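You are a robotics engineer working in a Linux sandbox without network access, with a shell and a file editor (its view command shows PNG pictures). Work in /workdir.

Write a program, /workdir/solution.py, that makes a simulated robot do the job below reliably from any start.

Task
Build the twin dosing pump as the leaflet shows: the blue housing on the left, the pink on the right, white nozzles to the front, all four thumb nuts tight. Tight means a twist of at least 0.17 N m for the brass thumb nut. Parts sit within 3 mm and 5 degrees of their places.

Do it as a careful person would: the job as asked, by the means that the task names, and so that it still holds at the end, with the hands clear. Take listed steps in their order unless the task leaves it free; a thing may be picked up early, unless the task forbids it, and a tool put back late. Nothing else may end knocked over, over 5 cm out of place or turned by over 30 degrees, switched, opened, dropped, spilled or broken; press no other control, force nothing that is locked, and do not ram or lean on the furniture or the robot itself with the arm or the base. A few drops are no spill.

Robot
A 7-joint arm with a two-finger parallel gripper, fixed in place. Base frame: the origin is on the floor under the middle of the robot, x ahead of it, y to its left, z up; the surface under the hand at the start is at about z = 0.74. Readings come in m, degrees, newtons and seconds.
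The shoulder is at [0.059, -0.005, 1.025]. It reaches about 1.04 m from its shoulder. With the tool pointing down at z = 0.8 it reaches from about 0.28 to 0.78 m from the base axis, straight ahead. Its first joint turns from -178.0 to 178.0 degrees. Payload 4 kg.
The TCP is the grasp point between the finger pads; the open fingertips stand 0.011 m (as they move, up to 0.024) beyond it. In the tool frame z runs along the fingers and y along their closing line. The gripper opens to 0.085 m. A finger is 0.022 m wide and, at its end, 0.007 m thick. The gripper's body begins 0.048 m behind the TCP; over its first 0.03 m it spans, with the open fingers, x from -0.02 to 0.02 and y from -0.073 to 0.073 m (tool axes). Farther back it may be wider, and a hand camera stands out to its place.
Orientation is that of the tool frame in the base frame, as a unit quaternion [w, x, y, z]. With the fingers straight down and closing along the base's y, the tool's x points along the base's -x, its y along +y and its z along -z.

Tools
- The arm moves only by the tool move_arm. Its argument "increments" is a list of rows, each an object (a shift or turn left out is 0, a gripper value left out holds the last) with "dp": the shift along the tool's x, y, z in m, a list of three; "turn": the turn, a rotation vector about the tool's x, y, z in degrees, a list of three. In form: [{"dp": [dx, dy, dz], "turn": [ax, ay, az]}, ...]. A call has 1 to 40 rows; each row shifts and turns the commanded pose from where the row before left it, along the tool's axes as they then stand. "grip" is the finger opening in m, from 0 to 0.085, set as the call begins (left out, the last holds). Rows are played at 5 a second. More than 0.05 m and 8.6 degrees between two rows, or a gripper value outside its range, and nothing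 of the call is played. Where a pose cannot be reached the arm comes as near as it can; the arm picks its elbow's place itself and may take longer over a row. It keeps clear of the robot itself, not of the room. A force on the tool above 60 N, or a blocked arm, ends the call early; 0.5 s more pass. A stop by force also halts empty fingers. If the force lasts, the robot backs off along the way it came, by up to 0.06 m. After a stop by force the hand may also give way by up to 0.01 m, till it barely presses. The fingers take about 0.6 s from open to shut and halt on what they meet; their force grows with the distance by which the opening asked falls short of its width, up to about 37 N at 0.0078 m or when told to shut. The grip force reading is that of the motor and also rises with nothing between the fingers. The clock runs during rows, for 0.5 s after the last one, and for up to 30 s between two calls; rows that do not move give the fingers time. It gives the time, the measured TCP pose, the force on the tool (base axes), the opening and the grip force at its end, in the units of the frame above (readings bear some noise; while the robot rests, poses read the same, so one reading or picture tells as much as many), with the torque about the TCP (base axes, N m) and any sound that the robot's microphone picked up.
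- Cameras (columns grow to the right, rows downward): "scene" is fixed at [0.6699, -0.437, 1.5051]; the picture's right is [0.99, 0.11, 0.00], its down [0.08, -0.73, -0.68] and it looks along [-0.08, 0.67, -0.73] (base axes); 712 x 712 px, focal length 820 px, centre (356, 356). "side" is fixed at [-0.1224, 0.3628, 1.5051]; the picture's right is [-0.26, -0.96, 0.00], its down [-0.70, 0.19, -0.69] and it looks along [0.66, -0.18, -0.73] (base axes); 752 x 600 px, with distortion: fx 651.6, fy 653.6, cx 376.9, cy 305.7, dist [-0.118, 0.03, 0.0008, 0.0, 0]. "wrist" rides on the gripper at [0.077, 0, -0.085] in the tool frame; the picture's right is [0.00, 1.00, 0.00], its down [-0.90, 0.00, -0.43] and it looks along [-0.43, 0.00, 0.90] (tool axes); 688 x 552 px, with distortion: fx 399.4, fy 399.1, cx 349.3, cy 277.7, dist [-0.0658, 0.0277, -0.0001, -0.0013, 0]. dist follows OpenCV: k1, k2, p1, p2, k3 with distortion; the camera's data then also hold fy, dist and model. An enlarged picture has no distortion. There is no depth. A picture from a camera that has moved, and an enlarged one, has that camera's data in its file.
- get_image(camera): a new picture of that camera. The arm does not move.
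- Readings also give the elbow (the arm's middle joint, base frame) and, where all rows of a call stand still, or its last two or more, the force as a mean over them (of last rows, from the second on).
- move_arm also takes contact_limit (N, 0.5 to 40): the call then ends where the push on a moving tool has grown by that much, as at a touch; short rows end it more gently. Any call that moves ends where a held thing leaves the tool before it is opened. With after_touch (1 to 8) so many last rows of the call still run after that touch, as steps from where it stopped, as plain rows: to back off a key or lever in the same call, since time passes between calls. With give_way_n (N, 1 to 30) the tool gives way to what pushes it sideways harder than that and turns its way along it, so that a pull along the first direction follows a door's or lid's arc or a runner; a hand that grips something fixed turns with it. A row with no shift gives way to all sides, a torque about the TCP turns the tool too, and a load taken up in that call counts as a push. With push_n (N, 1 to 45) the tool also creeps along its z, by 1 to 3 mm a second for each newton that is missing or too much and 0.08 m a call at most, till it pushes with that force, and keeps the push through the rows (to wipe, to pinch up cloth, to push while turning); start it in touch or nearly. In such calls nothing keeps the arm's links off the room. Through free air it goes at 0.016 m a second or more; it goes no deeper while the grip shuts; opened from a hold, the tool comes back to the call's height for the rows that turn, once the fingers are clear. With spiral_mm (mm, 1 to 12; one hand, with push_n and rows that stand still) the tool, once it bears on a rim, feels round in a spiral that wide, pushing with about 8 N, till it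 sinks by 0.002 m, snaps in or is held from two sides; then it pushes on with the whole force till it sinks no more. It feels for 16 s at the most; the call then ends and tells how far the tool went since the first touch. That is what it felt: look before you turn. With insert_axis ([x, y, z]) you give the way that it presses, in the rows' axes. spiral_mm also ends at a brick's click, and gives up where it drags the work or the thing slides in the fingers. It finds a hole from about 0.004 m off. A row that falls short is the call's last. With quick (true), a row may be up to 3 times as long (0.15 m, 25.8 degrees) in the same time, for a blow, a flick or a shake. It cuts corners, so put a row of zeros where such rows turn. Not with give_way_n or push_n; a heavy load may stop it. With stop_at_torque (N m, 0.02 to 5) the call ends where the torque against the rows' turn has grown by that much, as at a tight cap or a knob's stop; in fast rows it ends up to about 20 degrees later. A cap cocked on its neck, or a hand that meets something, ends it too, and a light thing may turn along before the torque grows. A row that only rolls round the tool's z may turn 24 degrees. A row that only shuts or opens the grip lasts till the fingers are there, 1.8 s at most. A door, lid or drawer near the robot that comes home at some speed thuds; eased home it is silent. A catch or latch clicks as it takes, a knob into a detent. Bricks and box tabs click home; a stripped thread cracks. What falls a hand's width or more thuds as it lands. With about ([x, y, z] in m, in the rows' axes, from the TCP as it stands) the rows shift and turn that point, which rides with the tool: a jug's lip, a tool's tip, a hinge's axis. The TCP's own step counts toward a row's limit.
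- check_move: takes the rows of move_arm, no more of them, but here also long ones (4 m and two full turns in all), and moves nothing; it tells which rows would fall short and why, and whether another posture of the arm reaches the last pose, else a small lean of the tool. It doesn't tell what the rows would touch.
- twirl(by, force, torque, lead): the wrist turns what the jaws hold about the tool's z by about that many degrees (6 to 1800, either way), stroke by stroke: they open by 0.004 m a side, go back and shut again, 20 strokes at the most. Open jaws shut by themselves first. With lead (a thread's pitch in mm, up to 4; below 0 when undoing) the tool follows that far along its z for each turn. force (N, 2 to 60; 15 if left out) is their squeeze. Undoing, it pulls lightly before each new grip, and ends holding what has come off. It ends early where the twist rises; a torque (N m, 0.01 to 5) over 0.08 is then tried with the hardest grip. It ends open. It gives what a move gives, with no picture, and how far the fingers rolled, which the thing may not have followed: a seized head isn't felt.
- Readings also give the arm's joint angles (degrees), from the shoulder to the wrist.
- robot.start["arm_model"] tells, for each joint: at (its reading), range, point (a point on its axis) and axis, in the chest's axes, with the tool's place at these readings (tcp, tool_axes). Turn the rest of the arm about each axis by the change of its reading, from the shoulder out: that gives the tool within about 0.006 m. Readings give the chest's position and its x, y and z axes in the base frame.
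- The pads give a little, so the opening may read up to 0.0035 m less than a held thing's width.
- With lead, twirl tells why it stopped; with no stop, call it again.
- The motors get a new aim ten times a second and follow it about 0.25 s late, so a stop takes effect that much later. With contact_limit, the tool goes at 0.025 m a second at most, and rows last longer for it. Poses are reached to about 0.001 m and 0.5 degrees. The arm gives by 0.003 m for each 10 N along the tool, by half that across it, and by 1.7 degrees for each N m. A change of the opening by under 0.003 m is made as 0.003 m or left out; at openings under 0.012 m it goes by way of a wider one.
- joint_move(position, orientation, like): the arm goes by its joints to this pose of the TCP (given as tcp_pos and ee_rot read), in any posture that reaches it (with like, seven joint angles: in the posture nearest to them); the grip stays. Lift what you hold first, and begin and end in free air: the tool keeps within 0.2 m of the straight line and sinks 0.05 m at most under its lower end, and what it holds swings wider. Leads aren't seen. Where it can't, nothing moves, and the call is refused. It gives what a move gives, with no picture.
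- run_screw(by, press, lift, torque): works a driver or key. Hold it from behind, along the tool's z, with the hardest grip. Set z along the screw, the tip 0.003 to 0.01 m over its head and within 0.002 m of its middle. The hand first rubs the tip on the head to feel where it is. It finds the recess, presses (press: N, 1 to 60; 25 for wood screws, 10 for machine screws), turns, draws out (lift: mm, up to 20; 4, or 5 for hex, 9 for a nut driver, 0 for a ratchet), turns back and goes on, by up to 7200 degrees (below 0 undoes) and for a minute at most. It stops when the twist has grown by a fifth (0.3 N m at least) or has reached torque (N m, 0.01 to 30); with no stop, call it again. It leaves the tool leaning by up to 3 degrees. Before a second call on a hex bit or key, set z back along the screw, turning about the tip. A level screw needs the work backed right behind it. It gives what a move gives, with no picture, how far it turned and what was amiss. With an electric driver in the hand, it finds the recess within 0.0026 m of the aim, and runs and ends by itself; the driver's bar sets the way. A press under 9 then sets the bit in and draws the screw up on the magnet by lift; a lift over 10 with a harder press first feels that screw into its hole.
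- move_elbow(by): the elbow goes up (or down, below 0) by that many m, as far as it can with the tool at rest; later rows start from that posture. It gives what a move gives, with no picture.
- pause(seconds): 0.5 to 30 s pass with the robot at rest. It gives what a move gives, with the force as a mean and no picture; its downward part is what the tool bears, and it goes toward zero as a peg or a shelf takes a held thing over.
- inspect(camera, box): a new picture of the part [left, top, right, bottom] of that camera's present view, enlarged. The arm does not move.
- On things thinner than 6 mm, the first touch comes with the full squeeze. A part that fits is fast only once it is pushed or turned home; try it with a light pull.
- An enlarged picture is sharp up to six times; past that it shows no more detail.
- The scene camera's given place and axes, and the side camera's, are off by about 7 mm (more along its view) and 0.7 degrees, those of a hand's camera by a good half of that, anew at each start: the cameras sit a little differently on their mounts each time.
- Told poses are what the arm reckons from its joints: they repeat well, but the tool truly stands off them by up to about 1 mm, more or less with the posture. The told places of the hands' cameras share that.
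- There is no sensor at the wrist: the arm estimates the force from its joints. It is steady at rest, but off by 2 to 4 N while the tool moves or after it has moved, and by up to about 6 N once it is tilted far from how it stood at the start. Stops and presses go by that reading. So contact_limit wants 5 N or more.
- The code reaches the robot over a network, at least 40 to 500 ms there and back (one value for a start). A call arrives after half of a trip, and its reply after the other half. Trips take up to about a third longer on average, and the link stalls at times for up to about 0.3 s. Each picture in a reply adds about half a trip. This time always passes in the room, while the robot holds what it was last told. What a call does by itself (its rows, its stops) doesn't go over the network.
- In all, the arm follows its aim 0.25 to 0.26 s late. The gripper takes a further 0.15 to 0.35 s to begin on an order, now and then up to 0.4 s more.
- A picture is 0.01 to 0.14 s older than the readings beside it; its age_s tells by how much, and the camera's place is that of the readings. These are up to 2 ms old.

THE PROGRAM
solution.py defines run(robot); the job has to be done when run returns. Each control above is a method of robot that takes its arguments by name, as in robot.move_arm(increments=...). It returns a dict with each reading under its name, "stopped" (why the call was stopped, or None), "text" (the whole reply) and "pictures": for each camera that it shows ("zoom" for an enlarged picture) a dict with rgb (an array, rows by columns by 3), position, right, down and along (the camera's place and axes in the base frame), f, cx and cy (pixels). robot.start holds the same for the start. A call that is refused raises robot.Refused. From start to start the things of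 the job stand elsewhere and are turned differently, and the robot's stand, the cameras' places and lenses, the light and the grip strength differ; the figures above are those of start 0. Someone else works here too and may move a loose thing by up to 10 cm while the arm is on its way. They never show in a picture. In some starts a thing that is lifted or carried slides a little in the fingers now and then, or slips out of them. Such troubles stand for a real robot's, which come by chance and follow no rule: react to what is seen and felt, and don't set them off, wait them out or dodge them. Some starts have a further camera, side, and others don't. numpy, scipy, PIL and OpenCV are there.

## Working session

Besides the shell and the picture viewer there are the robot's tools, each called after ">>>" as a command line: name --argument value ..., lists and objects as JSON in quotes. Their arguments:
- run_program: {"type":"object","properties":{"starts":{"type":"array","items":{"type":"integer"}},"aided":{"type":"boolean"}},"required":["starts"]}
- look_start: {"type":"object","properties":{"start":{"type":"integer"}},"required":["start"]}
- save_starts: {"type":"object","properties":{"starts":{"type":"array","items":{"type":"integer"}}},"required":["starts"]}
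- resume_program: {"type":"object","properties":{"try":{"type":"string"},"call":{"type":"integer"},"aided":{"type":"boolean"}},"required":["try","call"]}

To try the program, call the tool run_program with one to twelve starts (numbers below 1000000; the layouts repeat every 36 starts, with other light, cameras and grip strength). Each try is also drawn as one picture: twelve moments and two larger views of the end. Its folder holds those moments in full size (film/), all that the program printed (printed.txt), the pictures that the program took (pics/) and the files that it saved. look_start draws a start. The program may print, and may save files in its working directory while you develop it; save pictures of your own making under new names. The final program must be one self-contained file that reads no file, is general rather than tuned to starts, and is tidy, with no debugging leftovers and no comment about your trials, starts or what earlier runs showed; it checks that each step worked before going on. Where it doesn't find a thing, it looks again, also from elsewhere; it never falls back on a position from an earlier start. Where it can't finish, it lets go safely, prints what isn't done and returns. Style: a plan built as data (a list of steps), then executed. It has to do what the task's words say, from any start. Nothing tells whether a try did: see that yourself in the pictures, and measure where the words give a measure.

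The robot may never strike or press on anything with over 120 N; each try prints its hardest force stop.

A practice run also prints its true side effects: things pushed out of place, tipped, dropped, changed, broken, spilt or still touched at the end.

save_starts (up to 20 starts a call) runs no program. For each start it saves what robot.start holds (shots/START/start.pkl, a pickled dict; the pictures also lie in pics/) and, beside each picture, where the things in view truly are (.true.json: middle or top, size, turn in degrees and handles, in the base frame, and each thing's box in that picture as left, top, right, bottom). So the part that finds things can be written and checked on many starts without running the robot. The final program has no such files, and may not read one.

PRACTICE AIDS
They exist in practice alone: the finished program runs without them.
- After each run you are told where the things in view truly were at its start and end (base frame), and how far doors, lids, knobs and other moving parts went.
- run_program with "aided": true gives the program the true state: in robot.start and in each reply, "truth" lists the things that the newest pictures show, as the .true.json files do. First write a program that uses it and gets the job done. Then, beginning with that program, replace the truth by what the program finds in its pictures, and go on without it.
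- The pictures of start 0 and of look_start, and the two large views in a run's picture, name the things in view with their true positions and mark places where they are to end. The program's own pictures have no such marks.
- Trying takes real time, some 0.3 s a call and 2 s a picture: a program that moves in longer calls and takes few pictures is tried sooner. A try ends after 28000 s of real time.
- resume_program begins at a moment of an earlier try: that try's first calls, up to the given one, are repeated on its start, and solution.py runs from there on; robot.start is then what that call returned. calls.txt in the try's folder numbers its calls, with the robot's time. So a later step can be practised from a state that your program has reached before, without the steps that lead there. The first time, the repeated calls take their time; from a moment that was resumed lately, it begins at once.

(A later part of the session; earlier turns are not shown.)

```bash
cd /workdir/dev; cat p2_parts.py p3_hand.py
```

```text
# ---------------------------------------------------------------- the parts (sizes in mm)

TABLE_Z, CLEAR_Z, LEAFLET_LEAN = 0.74, 0.875, 58.0
TRAY, TRAY_FLOOR, RIM = np.array([130.0, 135.0]), 4.0, 14.0
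DECK, DISC, SHAFT_TOP, THREAD, STUD_TOP = 53.0, 57.0, 69.2, 108.2, 112.0
BODY, SHAFT_X, STUD, PIN_CIRCLE, PITCH = np.array([112.5, 52.5]), 56.0, 28.5, 18.0, 1.0
ROTOR_TOP, PIN_TOP, PLATE_TOP = 7.9, 31.0, 48.7
NUT_SEAT = DECK + PLATE_TOP
PINS = PIN_CIRCLE * np.array([[1, 0], [-1, 0], [0, 1], [0, -1]])


def drive_shape():
    """The labelled front faces -y."""
    shape = Shape()
    shape.box([0, 0, DECK / 2], [*BODY, DECK / 2])
    for x in (-SHAFT_X, SHAFT_X):
        shape.circle(x, 0, DISC, 25, 40, 1)
        shape.circle(x, 0, 54.5, 27, 48, -1)
        shape.cylinder(x, 0, DECK, DISC, 25)
        shape.rectangle(x, 0, SHAFT_TOP, 3.45, 3.45, 4, 1)
        shape.box([x, 0, SHAFT_TOP - 6], [3.5, 3.5, 6])
        for corner in (-STUD, STUD):
            shape.circle(x + corner, corner, STUD_TOP, 1.52, 12)
            shape.cylinder(x + corner, corner, DECK, 99.5, 4.2)
            shape.cylinder(x + corner, corner, 103, STUD_TOP - 1, 2.5, 6)
    return shape


def rotor_shape(underside):
    shape = Shape()
    if underside:
        shape.rectangle(0, 0, 0, 4.35, 4.35, 4)
    shape.circle(0, 0, ROTOR_TOP, 25, 64)
    shape.circle(0, 0, 0, 25, 48)
    shape.cylinder(0, 0, 0, ROTOR_TOP, 25)
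    shape.rectangle(0, 0, ROTOR_TOP, 4.35, 4.35, 4)
    for x, y in PINS:
        shape.circle(x, y, PIN_TOP, 1.52, 12)
        shape.cylinder(x, y, ROTOR_TOP, 24, 2.5, 5)
        shape.cylinder(x, y, 24, PIN_TOP - 1, 2.5, 4)
    return shape


def roller_shape(underside):
    shape = Shape()
    for z in (0, 16) if underside else (16,):
        shape.circle(0, 0, z, 2.92, 24)
    shape.circle(0, 0, 16, 7, 40)
    shape.circle(0, 0, 0, 7, 32)
    shape.cylinder(0, 0, 0, 16, 7, 6)
    return shape


def cage_shape(underside):
    shape = Shape()
    shape.circle(0, 0, 4.7, 24, 64)
    shape.circle(0, 0, 0, 24, 48)
    shape.cylinder(0, 0, 0, 4.7, 24)
    shape.cylinder(0, 0, 4.7, 14.5, 7.45, 3)
    for (x, y), z in product(PINS, (0, 4.7) if underside else (4.7,)):
        shape.circle(x, y, z, 2.97, 16)
    return shape


def housing_shape(underside):
    """The nozzles point to -y. The lid is clear, so it hides nothing."""
    shape = Shape()
    for z, r in product((0, 45) if underside else (45,), (27.3, 30.95)):
        shape.circle(0, 0, z, r, 56)
    shape.cylinder(0, 0, 0, 45, 30.95, 12 * underside)
    shape.rectangle(0, 0, PLATE_TOP, 36.8, 36.8, 12)
    for corner in (-STUD, STUD):
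        shape.circle(corner, corner, PLATE_TOP, 3.28, 16)
    shape.box([0, 0, 55], [14, 6, 6.4], -45)
    shape.rectangle(0, 0, 61.5, 13.7, 5.8, 7, 0, -45, 0.2)
    return shape


def housing_bulk():
    shape = housing_shape(False)
    shape.box([0, 0, PLATE_TOP / 2], [37, 37, PLATE_TOP / 2])
    for x in (-15, 15):
        shape.box([x, -37, 13], [5, 10, 13])
    return shape


def nut_shape(underside):
    shape = Shape()
    angles, radii = np.radians(np.arange(0, 360, 10)), np.tile([12.5, 11.7], 18)
    teeth = np.stack([radii * np.cos(angles), radii * np.sin(angles)], 1)
    shape.circle(0, 0, 13, 2.8, 32, -1)
    shape.polygon(teeth, 13, 2, margin=0.33)
    shape.cylinder(0, 0, 4, 13, 11.7)
    shape.cylinder(0, 0, 0, 4, 6.5)
    if underside:
        shape.circle(0, 0, 0, 2.8, 32, -1)
        shape.circle(0, 0, 0, 6.5, 32)
        shape.polygon(teeth, 4, 2, margin=0.33)
        for (x, y), z in product(teeth[::2], (6, 8.5, 11)):
            shape.edge(np.array([[x, y, z]]), UP, np.array([x, y, 0]) / 12.5, 0)
    return shape


def tray_shape():
    shape = Shape()
    shape.rectangle(0, 0, RIM, *TRAY, 24, 1, margin=0.06)
    shape.rectangle(0, 0, RIM, *(TRAY - 3), 24, -1, margin=0.06)
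    for side in (-1, 1):
        shape.box([side * (TRAY[0] - 1.5), 0, RIM / 2], [2, TRAY[1], RIM / 2])
        shape.box([0, side * (TRAY[1] - 1.5), RIM / 2], [TRAY[0], 2, RIM / 2])
    return shape


@dataclass(eq=False)
class Kind:
    name: str
    model: Callable      # makes its shape, with or without the edges that show only from below
    radius: float
    height: float
    period: float        # it looks the same after this turn; 0 if it is round
    rings: tuple         # the level of its most telling circles, then their radii
    grips: tuple = ()    # the closing direction (None for any) and the width of each way to hold it upright
    tip: float = 0.0     # the level of the fingertips on it
    ledge: float = 0.0   # the level of what lies under the fingertips
    girths: tuple = ()   # the closing direction, the width and the span of levels of each way to hold it at all
    patch: tuple = (0, 0)  # the radius and level of a circle that shows its colour
    tint: tuple = ()     # the ranges of log(red / green) and log(green / blue) there
    bulk: Shape = None

    def __post_init__(self):
        self.shape, self.allround = self.model(False), self.model(True)
        self.core, self.bulk = self.allround.core(), self.bulk or self.shape
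        self.middle = self.height / 2 * MM * UP
        self.extent = np.linalg.norm(self.bulk.skin() - self.middle, axis=1).max()


DRIVE = Kind("drive", lambda underside: drive_shape(), 115, STUD_TOP, 180, (54.5, 27))
ROTOR = Kind("rotor", rotor_shape, 25, PIN_TOP, 90, (ROTOR_TOP, 25), ((None, 50),), 1.5,
             girths=((None, 50, 0, ROTOR_TOP),), patch=(11, ROTOR_TOP), tint=((-0.2, 0.14), (-0.3, 0.14)))
ROLLER = Kind("roller", roller_shape, 7, 16, 0, (16, 2.9, 7), ((None, 14),), 7,
              girths=((None, 14, 0, 16),), patch=(5, 16), tint=((-0.15, 0.15), (-0.2, 0.25)))
CAGE = Kind("roller cage", cage_shape, 24, 15, 90, (4.7, 24), ((None, 14.9),), 8, 4.7,
            girths=((None, 48, 0, 4.7), (None, 14.9, 6, 14)), patch=(12, 4.7), tint=((0.15, 1.2), (0.03, 1.6)))
BLUE = Kind("blue housing", housing_shape, 52, 62, 360, (45, 27.3, 31), ((45, 11.8), (-45, 27.4)), 50.5, PLATE_TOP,
            girths=((0, 73.6, 45, PLATE_TOP), (90, 73.6, 45, PLATE_TOP), (45, 11.8, 52, 61), (-45, 27.4, 52, 61)),
            patch=(3, 62), tint=((-1.2, -0.1), (-1.3, -0.2)), bulk=housing_bulk())
PINK = replace(BLUE, name="pink housing", tint=((0.08, 0.9), (-0.7, -0.05)))
NUT = Kind("thumb nut", nut_shape, 12.5, 13, 20, (13, 2.8, 12.1), ((None, 24.6),), 4.5, girths=((None, 24.6, 4, 13),))
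PARTS = (BLUE, PINK, CAGE, ROTOR, ROLLER, NUT)
TRAY_SHAPE = tray_shape()


@dataclass(eq=False)
class Thing:
    kind: Kind
    pose: np.ndarray

    @property
    def position(self):
        return self.pose[:3, 3]

    @property
    def middle(self):
        return place(self.pose, self.kind.middle)


# ---------------------------------------------------------------- the plan

@dataclass(eq=False)
class Step:
    """A part goes to the spot (mm) on the part of an earlier step, or on the drive if base is None."""
    name: str
    kind: Kind
    base: "Step"
    spot: tuple
    entry: float       # how high above its seat it meets what guides it


def make_plan():
    sides = (("left", -SHAFT_X, BLUE), ("right", SHAFT_X, PINK))
    rotors = [Step(f"{side} rotor", ROTOR, None, (x, 0, DISC), SHAFT_TOP - DISC) for side, x, _ in sides]
    rollers = [Step(f"roller {i + 1} of the {rotor.name}", ROLLER, rotor, (*pin, ROTOR_TOP), PIN_TOP - ROTOR_TOP)
               for rotor in rotors for i, pin in enumerate(PINS)]
    level = ROTOR_TOP + ROLLER.height
    cages = [Step(f"cage of the {rotor.name}", CAGE, rotor, (0, 0, level), PIN_TOP - level) for rotor in rotors]
    housings = [Step(kind.name, kind, None, (x, 0, DECK), 33) for _, x, kind in sides]
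    nuts = [Step(f"{row} thumb nut on the {side}", NUT, None, (x + y, y, NUT_SEAT), STUD_TOP - NUT_SEAT)
            for side, x, _ in sides for row, y in (("front", -STUD), ("back", STUD))]
    return rotors + rollers + cages + housings + nuts


PLAN = make_plan()


# ---------------------------------------------------------------- the hand

FLIP = np.diag([1.0, -1.0, -1.0])
WIDE_OPEN = 85.0


def fingertip(opening):
    """How far (mm) the fingertips stand beyond the TCP at that opening (mm)."""
    return 24.1 - 57 + np.sqrt(57 ** 2 - (opening / 2 - 6) ** 2)


def finger_blocks(opening, closing_to):
    """A finger as blocks (mm): half its width along x, then its span along y and along z."""
    inner, half, tip = closing_to / 2, opening / 2, fingertip(closing_to)
    return [(11, inner, half + 7, tip - 38, tip),
            (7.5, inner + 6, half + 14, tip - 40, tip - 6.4),
            (14.5, inner + 1, half + 15, tip - 60, tip - 39),
            (14.5, inner + 1, half + 32, tip - 62, tip - 45),
            (18, 0, half + 44, tip - 80, tip - 58)]


def finger_shape(opening):
    """What the fingers hide from the camera."""
    shape = Shape()
    for side, (x, near, far, top, bottom) in product((-1, 1), finger_blocks(opening, opening)):
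        shape.box([0, side * (near + far) / 2, (top + bottom) / 2], [x, (far - near) / 2, (bottom - top) / 2])
    return shape


@cache
def hand_blocks(opening, closing_to):
    """The low and the high corners (mm) of blocks that fill half the hand while it goes from one opening to the other."""
    half, tip = opening / 2, fingertip(closing_to)
    webs = [(7.5, half, half + out, tip - 46, tip - up) for out, up in ((18, 13), (23, 23), (28, 34))]
    blocks = [(-x, x, *rest) for x, *rest in finger_blocks(opening, closing_to) + webs]
    blocks += [(-20, 20, 0, 65 + 0.2 * half, -100, tip - 70), (-55, 99, 0, 18, -125, -80),
               (-42, 42, 0, 45, -330, -96), (0, 80, 0, 46, -176, -130)]
    return np.array(blocks, np.float32).reshape(-1, 3, 2).transpose(2, 0, 1)


def hand_bottom(tool, opening, closing_to):
    """The level of the hand's lowest corner, with a margin for all that lies behind the fingers."""
    low, high = hand_blocks(opening, closing_to)
    up = np.array([tool[2, 0], -abs(tool[2, 1]), tool[2, 2]])
    return float(tool[2, 3] + (np.minimum(low * up, high * up).sum(1) - 6 * (high[:, 2] < -40)).min() * MM)


def clearance(tool, opening, closing_to, points):
    """How far (mm) the points are from the hand while its fingers go from one opening to the other."""
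    low, high = hand_blocks(opening, closing_to)
    points = points[points[:, 2] > hand_bottom(tool, opening, closing_to) - 1.2 * MM]
    local = (place(inverse(tool), points) / MM).astype(np.float32)
    local[:, 1] = np.abs(local[:, 1])
    out = np.maximum(low - local[:, None], local[:, None] - high)
    return float((np.linalg.norm(np.maximum(out, 0), axis=2) + np.minimum(out.max(2), 0)).min(initial=99))


def pointing(heading, tilt=0.0):
    """Fingers down and the camera's side towards heading; tilt swings the fingers that way."""
    return turn([0, 0, heading]) @ FLIP @ turn([0, tilt, 0])


def heading_of(pose):
    return float(np.degrees(np.arctan2(pose[0, 1], -pose[1, 1])))


def raised(pose, height):
    return frame(pose[:3, 3] + height * UP, pose[:3, :3])


class Hand:
    """Moves the tool to poses, and keeps track of the pose that the arm was last told to take."""

    def __init__(self, robot):
        self.robot = robot
        model, chest = robot.start["arm_model"], np.array(robot.start["chest position"])
        joints = np.array(model["point"])
        self.shoulder = chest + [*joints[0, :2], joints[1, 2]]
        self.length = np.linalg.norm(joints[5] - model["tcp"])
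        self.upper, self.lower = np.linalg.norm(joints[[3, 5]] - joints[[1, 3]], axis=1)
        self.span = [abs(self.upper + self.lower * np.exp(1j * np.radians(bend))) for bend in (141, 20)]
        self.skew, self.skews = np.zeros(3), []
        self.resume(robot.start)

    def read(self, reply):
        w, x, y, z = reply["ee_rot"]
        self.reply, self.joints = reply, reply["joint angles"]
        self.pose = frame(np.array(reply["tcp_pos"]) + self.skew, Rotation.from_quat([x, y, z, w]).as_matrix())
        self.opening = reply["grip_width"] / MM
        return reply

    def learn(self, pose):
        """The tool scatters a little about its aim, so each reading betters the estimate of that aim."""
        error = offset(pose, self.aim)
        for part, limit in ((slice(0, 3), 2.0), (slice(3, 6), 1.0)):
            if np.abs(error[part]).max() > limit:
                self.doubt[part] += 1.0
        gain = self.doubt / (self.doubt + np.repeat([0.08, 0.05], 3))
        self.aim, self.doubt = nudged(self.aim, gain * error), (1 - gain) * self.doubt

    def align(self, tool):
        """The camera's told place is a little off the tool's; the hand takes on the camera's reckoning."""
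        self.skews = self.skews[-6:] + [tool[:3, 3] - self.pose[:3, 3] + self.skew]
        shift = np.median(self.skews, 0) - self.skew
        self.skew += shift
        self.pose[:3, 3] += shift
        self.aim = frame(self.aim[:3, 3] + shift, self.aim[:3, :3])

    def resume(self, reply):
        """Takes up the pose at which a call that steers by itself has left the tool."""
        self.read(reply)
        self.aim, self.doubt = self.pose.copy(), np.full(6, 0.3)
        return reply

    def bearing(self, point):
        return float(np.degrees(np.arctan2(point[1] - self.shoulder[1], point[0] - self.shoulder[0])))

    def around(self, bearing, distance, z):
        return np.append(self.shoulder[:2] + turn([0, 0, bearing])[:2, 0] * distance, z)

    def twist(self, pose, near=0.0):
        """The tool's heading against the arm's, which is about what the last joint reads."""
        return near + wrap(heading_of(pose) - self.bearing(pose[:3, 3]) - near)

    def stretch(self, pose):
        """From the shoulder to the wrist at that pose."""
        return pose[:3, 3] - self.length * pose[:3, 2] - self.shoulder

    def reaches(self, pose):
        return self.span[0] <= np.linalg.norm(self.stretch(pose)) <= self.span[1]

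    def wrist(self, pose):
        """The sizes of the fifth and sixth joints' angles at that pose, with the elbow up."""
        arm = self.stretch(pose)
        length, level = np.linalg.norm(arm), np.linalg.norm(arm[:2])
        droop = np.arccos(np.clip((length ** 2 + self.lower ** 2 - self.upper ** 2) / (2 * length * self.lower), -1, 1))
        side = np.cross(UP, arm) / level
        hinge = np.cross(turn(np.degrees(droop) * side) @ arm / length, pose[:3, 2])
        size = max(np.linalg.norm(hinge), 1e-6)
        return np.degrees([np.arccos(np.clip(hinge @ side / size, -1, 1)), np.arcsin(min(size, 1))])

    def within_reach(self, pose):
        """The pose, moved towards the robot or away from it as far as the arm needs."""
        arm = self.stretch(pose)
        length = np.clip(np.linalg.norm(arm), *self.span)
        level = np.sqrt(max(length ** 2 - arm[2] ** 2, 0.01))
        return frame(pose[:3, 3] + np.append(arm[:2] * (level / np.linalg.norm(arm[:2]) - 1), 0), pose[:3, :3])

    def line(self, start, end, step, angle=8.0):
        change = offset(end, start)
        count = int(max(1, np.ceil(np.linalg.norm(change[:3]) * MM / step),
                        np.ceil(np.linalg.norm(change[3:]) / angle)))
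        return [nudged(start, change * (i + 1) / count) for i in range(count)]

    def follow(self, poses, grip=None, **limits):
        """Plays the poses as rows. Returns why the call stopped, or None."""
        for first in range(0, len(poses), 40):
            rows, aim = rows_through(self.aim, poses[first:first + 40])
            way = np.repeat(np.linalg.norm([[row["dp"], row["turn"]] for row in rows], axis=2).sum(0) / [MM, 1], 3)
            if grip is not None:
                limits["grip"] = float(np.clip(grip, 0, WIDE_OPEN)) * MM
            start = self.aim
            reply = self.read(self.robot.move_arm(increments=rows, **limits))
            if reply["stopped"]:
                trail = [start] + poses[first:first + 40]
                self.aim = nearest_on(trail, self.pose[:3, 3])
                self.doubt += np.repeat([0.05, 0.005], 3)
            else:
                self.aim = aim
                self.doubt += (way * np.repeat([0.002, 0.001], 3)) ** 2 + np.repeat([0.002, 0.0005], 3)
            self.learn(self.pose)
            if reply["stopped"]:
                return reply["stopped"]
        return None

    def run(self, poses, grip=None):
        """Plays rows that are to meet nothing."""
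        stopped = self.follow(poses, grip)
        if stopped:
            raise Trouble("a move was stopped: " + stopped)
        error = offset(self.pose, poses[-1])
        if np.linalg.norm(error[:3]) > 8 or np.linalg.norm(error[3:]) > 3:
            raise Trouble("the arm fell short of its aim")

    def go(self, pose, grip=None, step=0.03):
        self.run(self.line(self.aim, pose, step) + [pose], grip)

    def feel(self, pose, force, step=1.5 * MM):
        """Goes straight to the pose unless it meets something; returns the way left to go, in mm."""
        self.follow(self.line(self.aim, pose, step, 2.0), contact_limit=force)
        return float(np.linalg.norm(self.pose[:3, 3] - pose[:3, 3]) / MM)

    def work_in(self):
        """Presses down and feels round in a spiral, until what is held sinks onto its guide."""
        self.resume(self.robot.move_arm(increments=[{}] * 3, push_n=10, spiral_mm=3,
                                        insert_axis=(-self.pose[2, :3]).tolist()))

    def set_grip(self, opening):
        self.follow([self.aim], opening)
        self.follow([self.aim])
        return self.opening

    def route(self, goal, level):
        """Poses that rise to the level, cross over with the wrist inside its range, and come down to the goal."""
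        start = self.aim
        ends = [self.within_reach(raised(pose, max(0.0, level - pose[2, 3]))) for pose in (start, goal)]
        headings = [self.twist(start, self.joints[6]) + self.bearing(start[:3, 3]),
                    self.twist(goal) + self.bearing(goal[:3, 3])]
        keys = [np.hstack([pose[:3, 3], heading, turn_of(pointing(heading).T @ pose[:3, :3])])
                for heading, pose in zip(headings, ends)]
        if max(np.linalg.norm(key[4:]) for key in keys) > 40:
            keys[1:1] = [np.append(key[:4], np.zeros(3)) for key in keys]
        way = [ends[0]]
        for a, b in zip(keys, keys[1:]):
            length, swing = np.linalg.norm((b - a)[:3]), abs(b[3] - a[3]) + np.linalg.norm((b - a)[4:])
            for key in np.linspace(a, b, int(np.ceil(max(1, length / 0.03, swing / 8))) + 1)[1:]:
                way.append(self.within_reach(frame(key[:3], pointing(key[3]) @ turn(key[4:]))))
        poses = []
        for a, b in zip([start] + way, way + [goal]):
            poses += self.line(a, b, 0.035, 8.3)
        return poses + [goal]

    def travel(self, goal, level, grip=None):
        self.run(self.route(goal, level), grip)

    def can_travel(self, goal, level):
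        poses = self.route(goal, level)
        rows, _ = rows_through(self.aim, poses[::-(len(poses) // 40 + 1)][::-1])
        return "fall short" not in self.robot.check_move(increments=rows)["text"]

    def rise(self, level):
        """Goes straight up to the level, and inwards as far as its reach demands."""
        above = self.within_reach(raised(self.aim, max(0.0, level - self.aim[2, 3])))
        low = raised(self.aim, np.clip(level - self.aim[2, 3], 0, 0.04))
        self.follow(self.line(self.aim, low, 0.01) + self.line(low, above, 0.02) + [above])

    def unwind(self):
        """If the arm has drifted into an odd posture, it goes high up and takes the usual one."""
        _, shoulder, elbow, _, forearm, wrist, last = self.joints
        if shoulder < -15 or abs(elbow) > 75 or abs(forearm) > 75 or wrist < 0 or abs(last) > 172:
            self.rise(1.1)
            bearing = self.bearing(self.aim[:3, 3])
            x, y, z, w = Rotation.from_matrix(pointing(bearing)).as_quat().tolist()
            try:
                self.resume(self.robot.joint_move(position=self.around(bearing, 0.45, 1.12).tolist(),
                                                  orientation=[w, x, y, z], like=[bearing, 15, 0, 70, 0, 95, 0]))
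            except self.robot.Refused:
                self.resume(self.robot.move_elbow(by=0.3))


def rows_through(aim, poses):
    """The rows that lead from aim through the poses, and the aim that they end at."""
    rows = []
    for pose in poses:
        shift = np.round(place(inverse(aim), pose[:3, 3]), 4)
        swing = np.round(turn_of(aim[:3, :3].T @ pose[:3, :3]), 2)
        rows.append({"dp": shift.tolist(), "turn": swing.tolist()})
        aim = aim @ frame(shift, turn(swing))
    return rows, aim


def nearest_on(trail, point):
    """The pose along the trail of poses that lies nearest to the point."""
    spots = []
    for a, b in zip(trail, trail[1:]):
        step = b[:3, 3] - a[:3, 3]
        share = np.clip((point - a[:3, 3]) @ step / max(step @ step, 1e-12), 0, 1)
        spots.append(nudged(a, share * offset(b, a)))
    return min(spots, key=lambda pose: np.linalg.norm(pose[:3, 3] - point))
```

```bash
cd /workdir/dev; cat p4_eyes.py p4b_strays.py
```

```text
# ---------------------------------------------------------------- the wrist camera

MOUNT = frame([0.077, 0, -0.085], turn([0, -25.5, 0]) @ turn([0, 0, 90]))
SIGHT = np.array([-0.3, 0, 0.95])


def calibrate(sightings, correction):
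    """Works out how the camera sits on its mount, from fits of the drive made at several stations.

    A sighting is the corrected camera pose with the fit made from it. Returns the new correction,
    the drive's pose, and how badly each sighting agrees with them (1 is as expected).
    """
    first = sightings[0][1].pose
    drive = frame([*first[:2, 3], TABLE_Z], yaw=yaw_of(first))
    prior = np.diag(np.array([4, 4, 6, 0.5, 0.5, 0.5, 100, 100, 0.8, 0.1, 0.1, 100]) ** -2.0)
    matrix, pull, equations = prior.copy(), prior @ np.append(offset(correction, np.eye(4)), np.zeros(6)), []
    for camera, found in sightings:
        axes = camera[:3, :3]
        lever = np.cross(axes.T, (found.pose[:3, 3] - camera[:3, 3]) / MM).T * np.pi / 180
        sway = np.block([[axes, lever], [np.zeros((3, 3)), axes]])
        weight = np.linalg.inv(4 * found.doubt + sway @ np.diag(np.repeat([0.25, 0.05], 3) ** 2) @ sway.T)
        slopes, error = np.hstack([sway, -np.eye(6)]), offset(found.pose, drive)
        matrix += slopes.T @ weight @ slopes
        pull += slopes.T @ weight @ error
        equations.append((slopes, error, weight))
    step = -np.linalg.solve(matrix, pull)
    misfits = [np.sqrt((e + s @ step) @ w @ (e + s @ step) / 6) for s, e, w in equations]
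    return correction @ nudged(np.eye(4), step[:6]), nudged(drive, step[6:]), misfits


def locate(kind, pose, views, slack, swing=0.0, rise=1.0):
    """Fits a thing that stands upright within slack (mm) and swing (degrees) of the pose."""
    grain = max(0.7, slack / 7)
    steps = spaced(-slack, slack, grain)
    angles = spaced(-swing, swing, np.degrees(1.5 * grain / kind.radius)) if kind.period else [0]
    start = seek(kind.shape, spun(pose, angles), views[-1:], lattice(steps, steps, [0]), grain)
    reaches = [reach for reach in (6, 3) if reach < 3 * grain] + [1.5, 0.8, 0.4]
    return fit(kind.shape, start, views, (slack, slack, rise, 0.2, 0.2, swing + 1), reaches, pose)


def locate_held(kind, view, grasp):
    """Fits the part in the fingers. It is near grasp, unless it has slid or swung between the pads."""
    pose, axes = view.tool @ grasp, view.tool[:3, :3]
    found = fit(kind.shape, pose, [view], (2, 1, 2, 1, 4, 2), axes=axes)
    if found.share < 0.7:
        pads = view.tool @ frame([0, 0, 0.018])
        poses = [pads @ frame(rotation=turn([0, swing, 0])) @ inverse(pads) @ pose for swing in range(-9, 10, 3)]
        shifts = lattice(spaced(-7, 7, 0.7), [0], spaced(-4, 8, 0.7)) @ axes.T
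        slid = fit(kind.shape, seek(kind.shape, poses, [view], shifts, 0.7), [view], (2, 1, 2, 1, 4, 2), axes=axes)
        if merit(slid) > merit(found) + 0.12 * found.count:
            return slid
    return found


def ring_places(view, level, radii, count):
    """Where the view shows circles of these radii (mm) on that level, the best first."""
    eye, along = view.pose[:3, 3], view.pose[:3, 2]
    if view.layout is None:
        distance = (TABLE_Z - eye[2]) / along[2]
        view.layout = Layout([view], eye + distance * along, 1.1 * distance, TABLE_Z, distance / 380)
    gain = (eye[2] - TABLE_Z) / (eye[2] - level)
    normals = np.tile(np.exp(2j * np.pi * np.arange(90) / 90), len(radii))
    response = view.layout.response(np.repeat(radii, 90) * MM * gain * normals, normals)
    return [eye[:2] + (xy - eye[:2]) / gain for xy, _ in view.layout.peaks(response, 8 * MM, 0.22, count)]


def has_tint(kind, colour):
    return all(low < ratio < high for ratio, (low, high) in zip(-np.diff(colour), kind.tint))


def has_colour(kind, pose, view):
    (radius, level), angles = kind.patch, np.radians(np.arange(22.5, 360, 45))
    points = np.column_stack([radius * np.cos(angles), radius * np.sin(angles), np.full(8, level)]) * MM
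    return has_tint(kind, view.colour(place(pose, points)))


def detect(view, kind):
    """Where the view may show things of that kind standing on the table or in a tray, the likeliest first."""
    z, fits = TABLE_Z + TRAY_FLOOR * MM / 2, []
    near = lattice((-1.5, 0, 1.5), (-1.5, 0, 1.5), [0])
    for xy in ring_places(view, z + kind.rings[0] * MM, kind.rings[1:], 14 if kind.radius < 20 else 4):
        pose = frame([*xy, z])
        if has_colour(kind, pose, view):
            pose = seek(kind.shape, spun(pose, np.arange(0, min(kind.period, 180) or 1, 4)), [view], near, 1.5)
            fits.append(fit(kind.shape, pose, [view], (3, 3, 3, 0.2, 0.2, 5), (3, 1.5, 0.8)))
    least = 0.5 * sum(map(len, kind.shape.edges))
    return [found.pose for found in sorted(fits, key=lambda found: -found.share)
            if found.share > 0.35 and found.count > least]


def nozzle_evidence(view, pose):
    """Positive if white nozzles show where a housing at that pose has them, negative if they don't."""
    eye, evidence = view.pose[:3, 3], 0.0
    for x in (-15, 15):
        line = lattice([x], np.linspace(-45, -39, 5), [21])
        points = place(pose, line)
        if view.shows(points) and not BLUE.shape.hides(line, place(inverse(pose), eye), 2 * MM).any():
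            across = np.cross(pose[:3, 1], points[2] - eye)
            blue = {step: view.colour(points + step * MM * across / np.linalg.norm(across))[2]
                    for step in (-7, -5, -1.5, 0, 1.5, 5, 7)}
            flank = max(min(blue[-7], blue[-5]), min(blue[5], blue[7]))
            evidence += np.clip(max(blue[-1.5], blue[0], blue[1.5]) - flank - 0.12, -0.15, 0.3)
    return evidence


def facing(view, pose):
    """Positive if the housing faces as the pose says, negative if it faces the other way."""
    return nozzle_evidence(view, pose) - nozzle_evidence(view, pose @ frame(yaw=180))


def label_contrast(view, drive):
    """How much redder the face at -y is on its right than on its left. The front has a blue and a pink label."""
    colours = [np.median([view.colour(place(drive, lattice([side * x], [-BODY[1]], (26, 31, 36, 41))))
                          for x in range(16, 100, 5)], 0) for side in (-1, 1)]
    return float((colours[1] - colours[0]) @ [1, 0, -1])


def detect_drive(view, shape, rings):
    """The best fit of the drive that the view offers, or None. rings are the top circles of its two sides."""
    fits = []
    for a, b in product(*(ring_places(view, TABLE_Z + ring[0] * MM, ring[1:], 6) for ring in rings)):
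        if abs(np.linalg.norm(b - a) / MM - 2 * SHAFT_X) < 8:
            pose = frame([*(a + b) / 2, TABLE_Z], yaw=np.degrees(np.arctan2(*(b - a)[::-1])))
            fits.append(fit(shape, pose, [view], (5, 5, 8, 0.5, 0.5, 3), (3, 1.5, 0.8)))
    return max((found for found in fits if found.share > 0.38), key=lambda found: found.share, default=None)


def detect_trays(views, middle):
    layout = Layout(views, middle, 0.6, TABLE_Z + RIM * MM, 2.5 * MM)
    score, yaws = layout.best_turns(np.vstack(TRAY_SHAPE.edges), np.arange(0, 180, 1.5))
    fits = [fit(TRAY_SHAPE, frame([*xy, TABLE_Z], yaw=yaws[index]), views, (4, 4, 0.5, 0.1, 0.1, 2), (4, 2, 1))
            for xy, index in layout.peaks(score, 0.12, 0.25, 5)]
    return [found.pose for found in fits if found.share > 0.33]


def detect_leaflet(views, trays, robot):
    """Points that cover the leaflet, which leans back from a straight foot behind the two trays."""
    left, right = sorted((tray[:3, 3] for tray in trays), key=lambda at: np.arctan2(*(at - robot)[1::-1]))[::-1]
    row = frame((left + right) / 2, yaw=np.degrees(np.arctan2(*(right - left)[1::-1])))
    layout = Layout(views, place(row, [0, 0.2, 0]), 0.35, TABLE_Z, 2.5 * MM)
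    foot = Shape()
    foot.edge(lattice(spaced(-190, 190, 4), [0], [0]) / MM, [1, 0, 0], [0, 1, 0], 0)
    score, yaws = layout.best_turns(foot.edges[0], yaw_of(row) + np.arange(-12, 13, 1))
    for xy, index in layout.peaks(score, 0.04, 0.4, 10):
        if place(inverse(row), [*xy, 0])[1] > (TRAY[1] + 10) * MM:
            board = frame([*xy, TABLE_Z], turn([0, 0, yaws[index]]) @ turn([LEAFLET_LEAN, 0, 0]))
            return place(board, lattice(spaced(-250, 250, 10), spaced(0, 310, 10), [10]))
    return np.zeros((0, 3))


class Eyes:
    """Takes pictures with the wrist camera."""

    def __init__(self, robot, hand):
        self.robot, self.hand = robot, hand
        self.correction = np.eye(4)
        self.lens = View(robot.start["pictures"]["wrist"])

    def view(self, picture):
        view = View(picture, self.correction)
        view.tool = view.told @ inverse(MOUNT)
        view.blockers.append((finger_shape(self.hand.opening), view.tool, 1.2 * MM))
        self.hand.align(view.tool)
        return view

    def whole(self):
        return self.view(self.robot.get_image(camera="wrist")["pictures"]["wrist"])

    def station(self, point, heading, tilt, distance):
        """A pose of the tool from which the camera sees the point, clear of the fingers, at that distance."""
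        axes = pointing(heading, tilt)
        return self.hand.within_reach(frame(point - axes @ (distance * SIGHT + MOUNT[:3, 3]), axes))

    def close_up(self, point, radius):
        """An enlarged view of what lies within radius (mm) of the point."""
        lens = self.lens
        lens.pose = self.hand.pose @ MOUNT @ self.correction
        half = np.clip(2 * radius * lens.scale(point) / lens.size[1], 1 / 6, 0.95) * lens.size / 2
        middle = np.clip(lens.project(point), half + 1, lens.size - half - 1)
        box = np.round([*(middle - half), *(middle + half)], 1).tolist()
        return self.view(self.robot.inspect(camera="wrist", box=box)["pictures"]["zoom"])


# ---------------------------------------------------------------- parts that lie anyhow

TILE = 100.0
ATTITUDES = [turn([0, 0, 137.5 * i]) @ turn([0, np.degrees(np.arccos(1 - 2 * i / 199)), 0]) for i in range(200)]
Guess = namedtuple("Guess", "score pose spot")


def stray_guesses(view, kind, spot, half):
    """For each attitude, where the part fits best if it lies on the spot's level, within half (mm) of it."""
    eye, pixel, guesses = view.pose[:3, 3], MM / view.scale(spot), []
    step = max(kind.rings[-1] * MM / 9, pixel)
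    border = int(1.5 * kind.extent / step)
    layout = Layout([view.blurred(0.35 * step / pixel)], spot, half * MM + border * step, spot[2], step)

    def cast(points):
        """Where the points appear on that level, as complex numbers about the spot."""
        return (eye - spot + (points - eye) * (spot[2] - eye[2]) / (points[:, 2:] - eye[2])) @ [1, 1j, 0]

    for axes in ATTITUDES:
        pose = frame(-axes @ kind.middle, axes)
        nearer = -kind.shape.lowest(pose) / (eye[2] - spot[2])
        pose[:3, 3] += spot + nearer * (eye - spot)
        local_eye = place(inverse(pose), eye)
        rows = kind.core.samples(local_eye)
        rows = rows[~kind.core.hides(rows[:, :3], local_eye, -0.15 * MM)]
        points = cast(place(pose, rows[:, :3]))
        along = cast(place(pose, rows[:, :3] + 0.1 * MM * rows[:, 3:6])) - points
        points, along = (values[np.abs(along) > 0.02 * MM] for values in (points, along))
        normals = 1j * along / np.abs(along)
        # Each direction of edge gets the same say, or any straight line would pass for a disc seen edge on.
        alike = np.exp(3 * np.outer(normals ** 2, normals.conj() ** 2).real).sum(1)
        _, score, _, index = cv2.minMaxLoc(layout.response(points, normals, 1 / alike)[border:-border, border:-border])
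        there = np.append(layout.corner + (np.array(index) + border) * step, spot[2])
        pose[:3, 3] += (there - spot) * (1 - nearer)
        guesses.append(Guess(score, pose, np.append(place(pose, kind.middle)[:2], spot[2])))
    return sorted(guesses, key=lambda guess: -guess.score)


def detect_strays(view, kind, spots):
    """Where the view may show the part lying, on the tiles round those spots; the likeliest first."""
    guesses = [guess for spot in spots for guess in stray_guesses(view, kind, spot, 0.56 * TILE)]
    inside, distinct = 0.8 * (kind.core.skin() - kind.middle) + kind.middle, []
    for guess in sorted(guesses, key=lambda guess: -guess.score):
        if guess.score > 0.35 and all(np.linalg.norm(guess.spot - other.spot) > 0.018 for other in distinct):
            distinct.append(guess)
    return [guess for guess in distinct if view.shows(place(guess.pose, kind.middle[None]))
            and has_tint(kind, view.colour(place(guess.pose, inside)))]


def fit_stray(kind, pose, views):
    reaches = [reach for reach in (4, 2.5) if reach < kind.radius / 4] + [1.5, 0.8, 0.4]
    return fit(kind.allround, pose, views, (6, 6, 6, 8, 8, 8), reaches)


def stray_fits(view, kind, spot):
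    """The ways in which a part that lies at the spot explains an enlarged view, the best first."""
    poses, grain = [], kind.rings[-1] / 12
    flip = frame(sum(kind.core.cylinders[0][2:4]) * UP, FLIP)
    for guess in stray_guesses(view, kind, spot, 6 + kind.radius / 2):
        if len(poses) < 8 and all(guess.pose[:3, 2] @ pose[:3, 2] < np.cos(np.radians(20)) for pose in poses):
            poses += [guess.pose, guess.pose @ flip]
    angles, near = np.arange(0, min(kind.period, 180) or 1, 5), lattice(*[(-grain, 0, grain)] * 2, [0])
    poses = [fit(kind.core, pose, [view], (6, 6, 6, 8, 8, 8), (3 * grain, 1.5 * grain)).pose for pose in poses]
    fits = [fit_stray(kind, seek(kind.allround, spun(pose, angles), [view], near, grain), [view]) for pose in poses]
    return sorted(fits, key=merit, reverse=True)


def triangulate(kind, spot, views):
    """The fit that explains all the views best. Each offers some, and the others settle how far away they are."""
    fits = []
    for view in views:
        for found in stray_fits(view, kind, spot)[:3]:
            ray = found.pose[:3, 3] - view.pose[:3, 3]
            shifts = np.outer(spaced(-25, 25, 1) * MM, ray / np.linalg.norm(ray))
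            fits.append(fit_stray(kind, seek(kind.allround, [found.pose], views, shifts, 1), views))
    return max(fits, key=merit)
```

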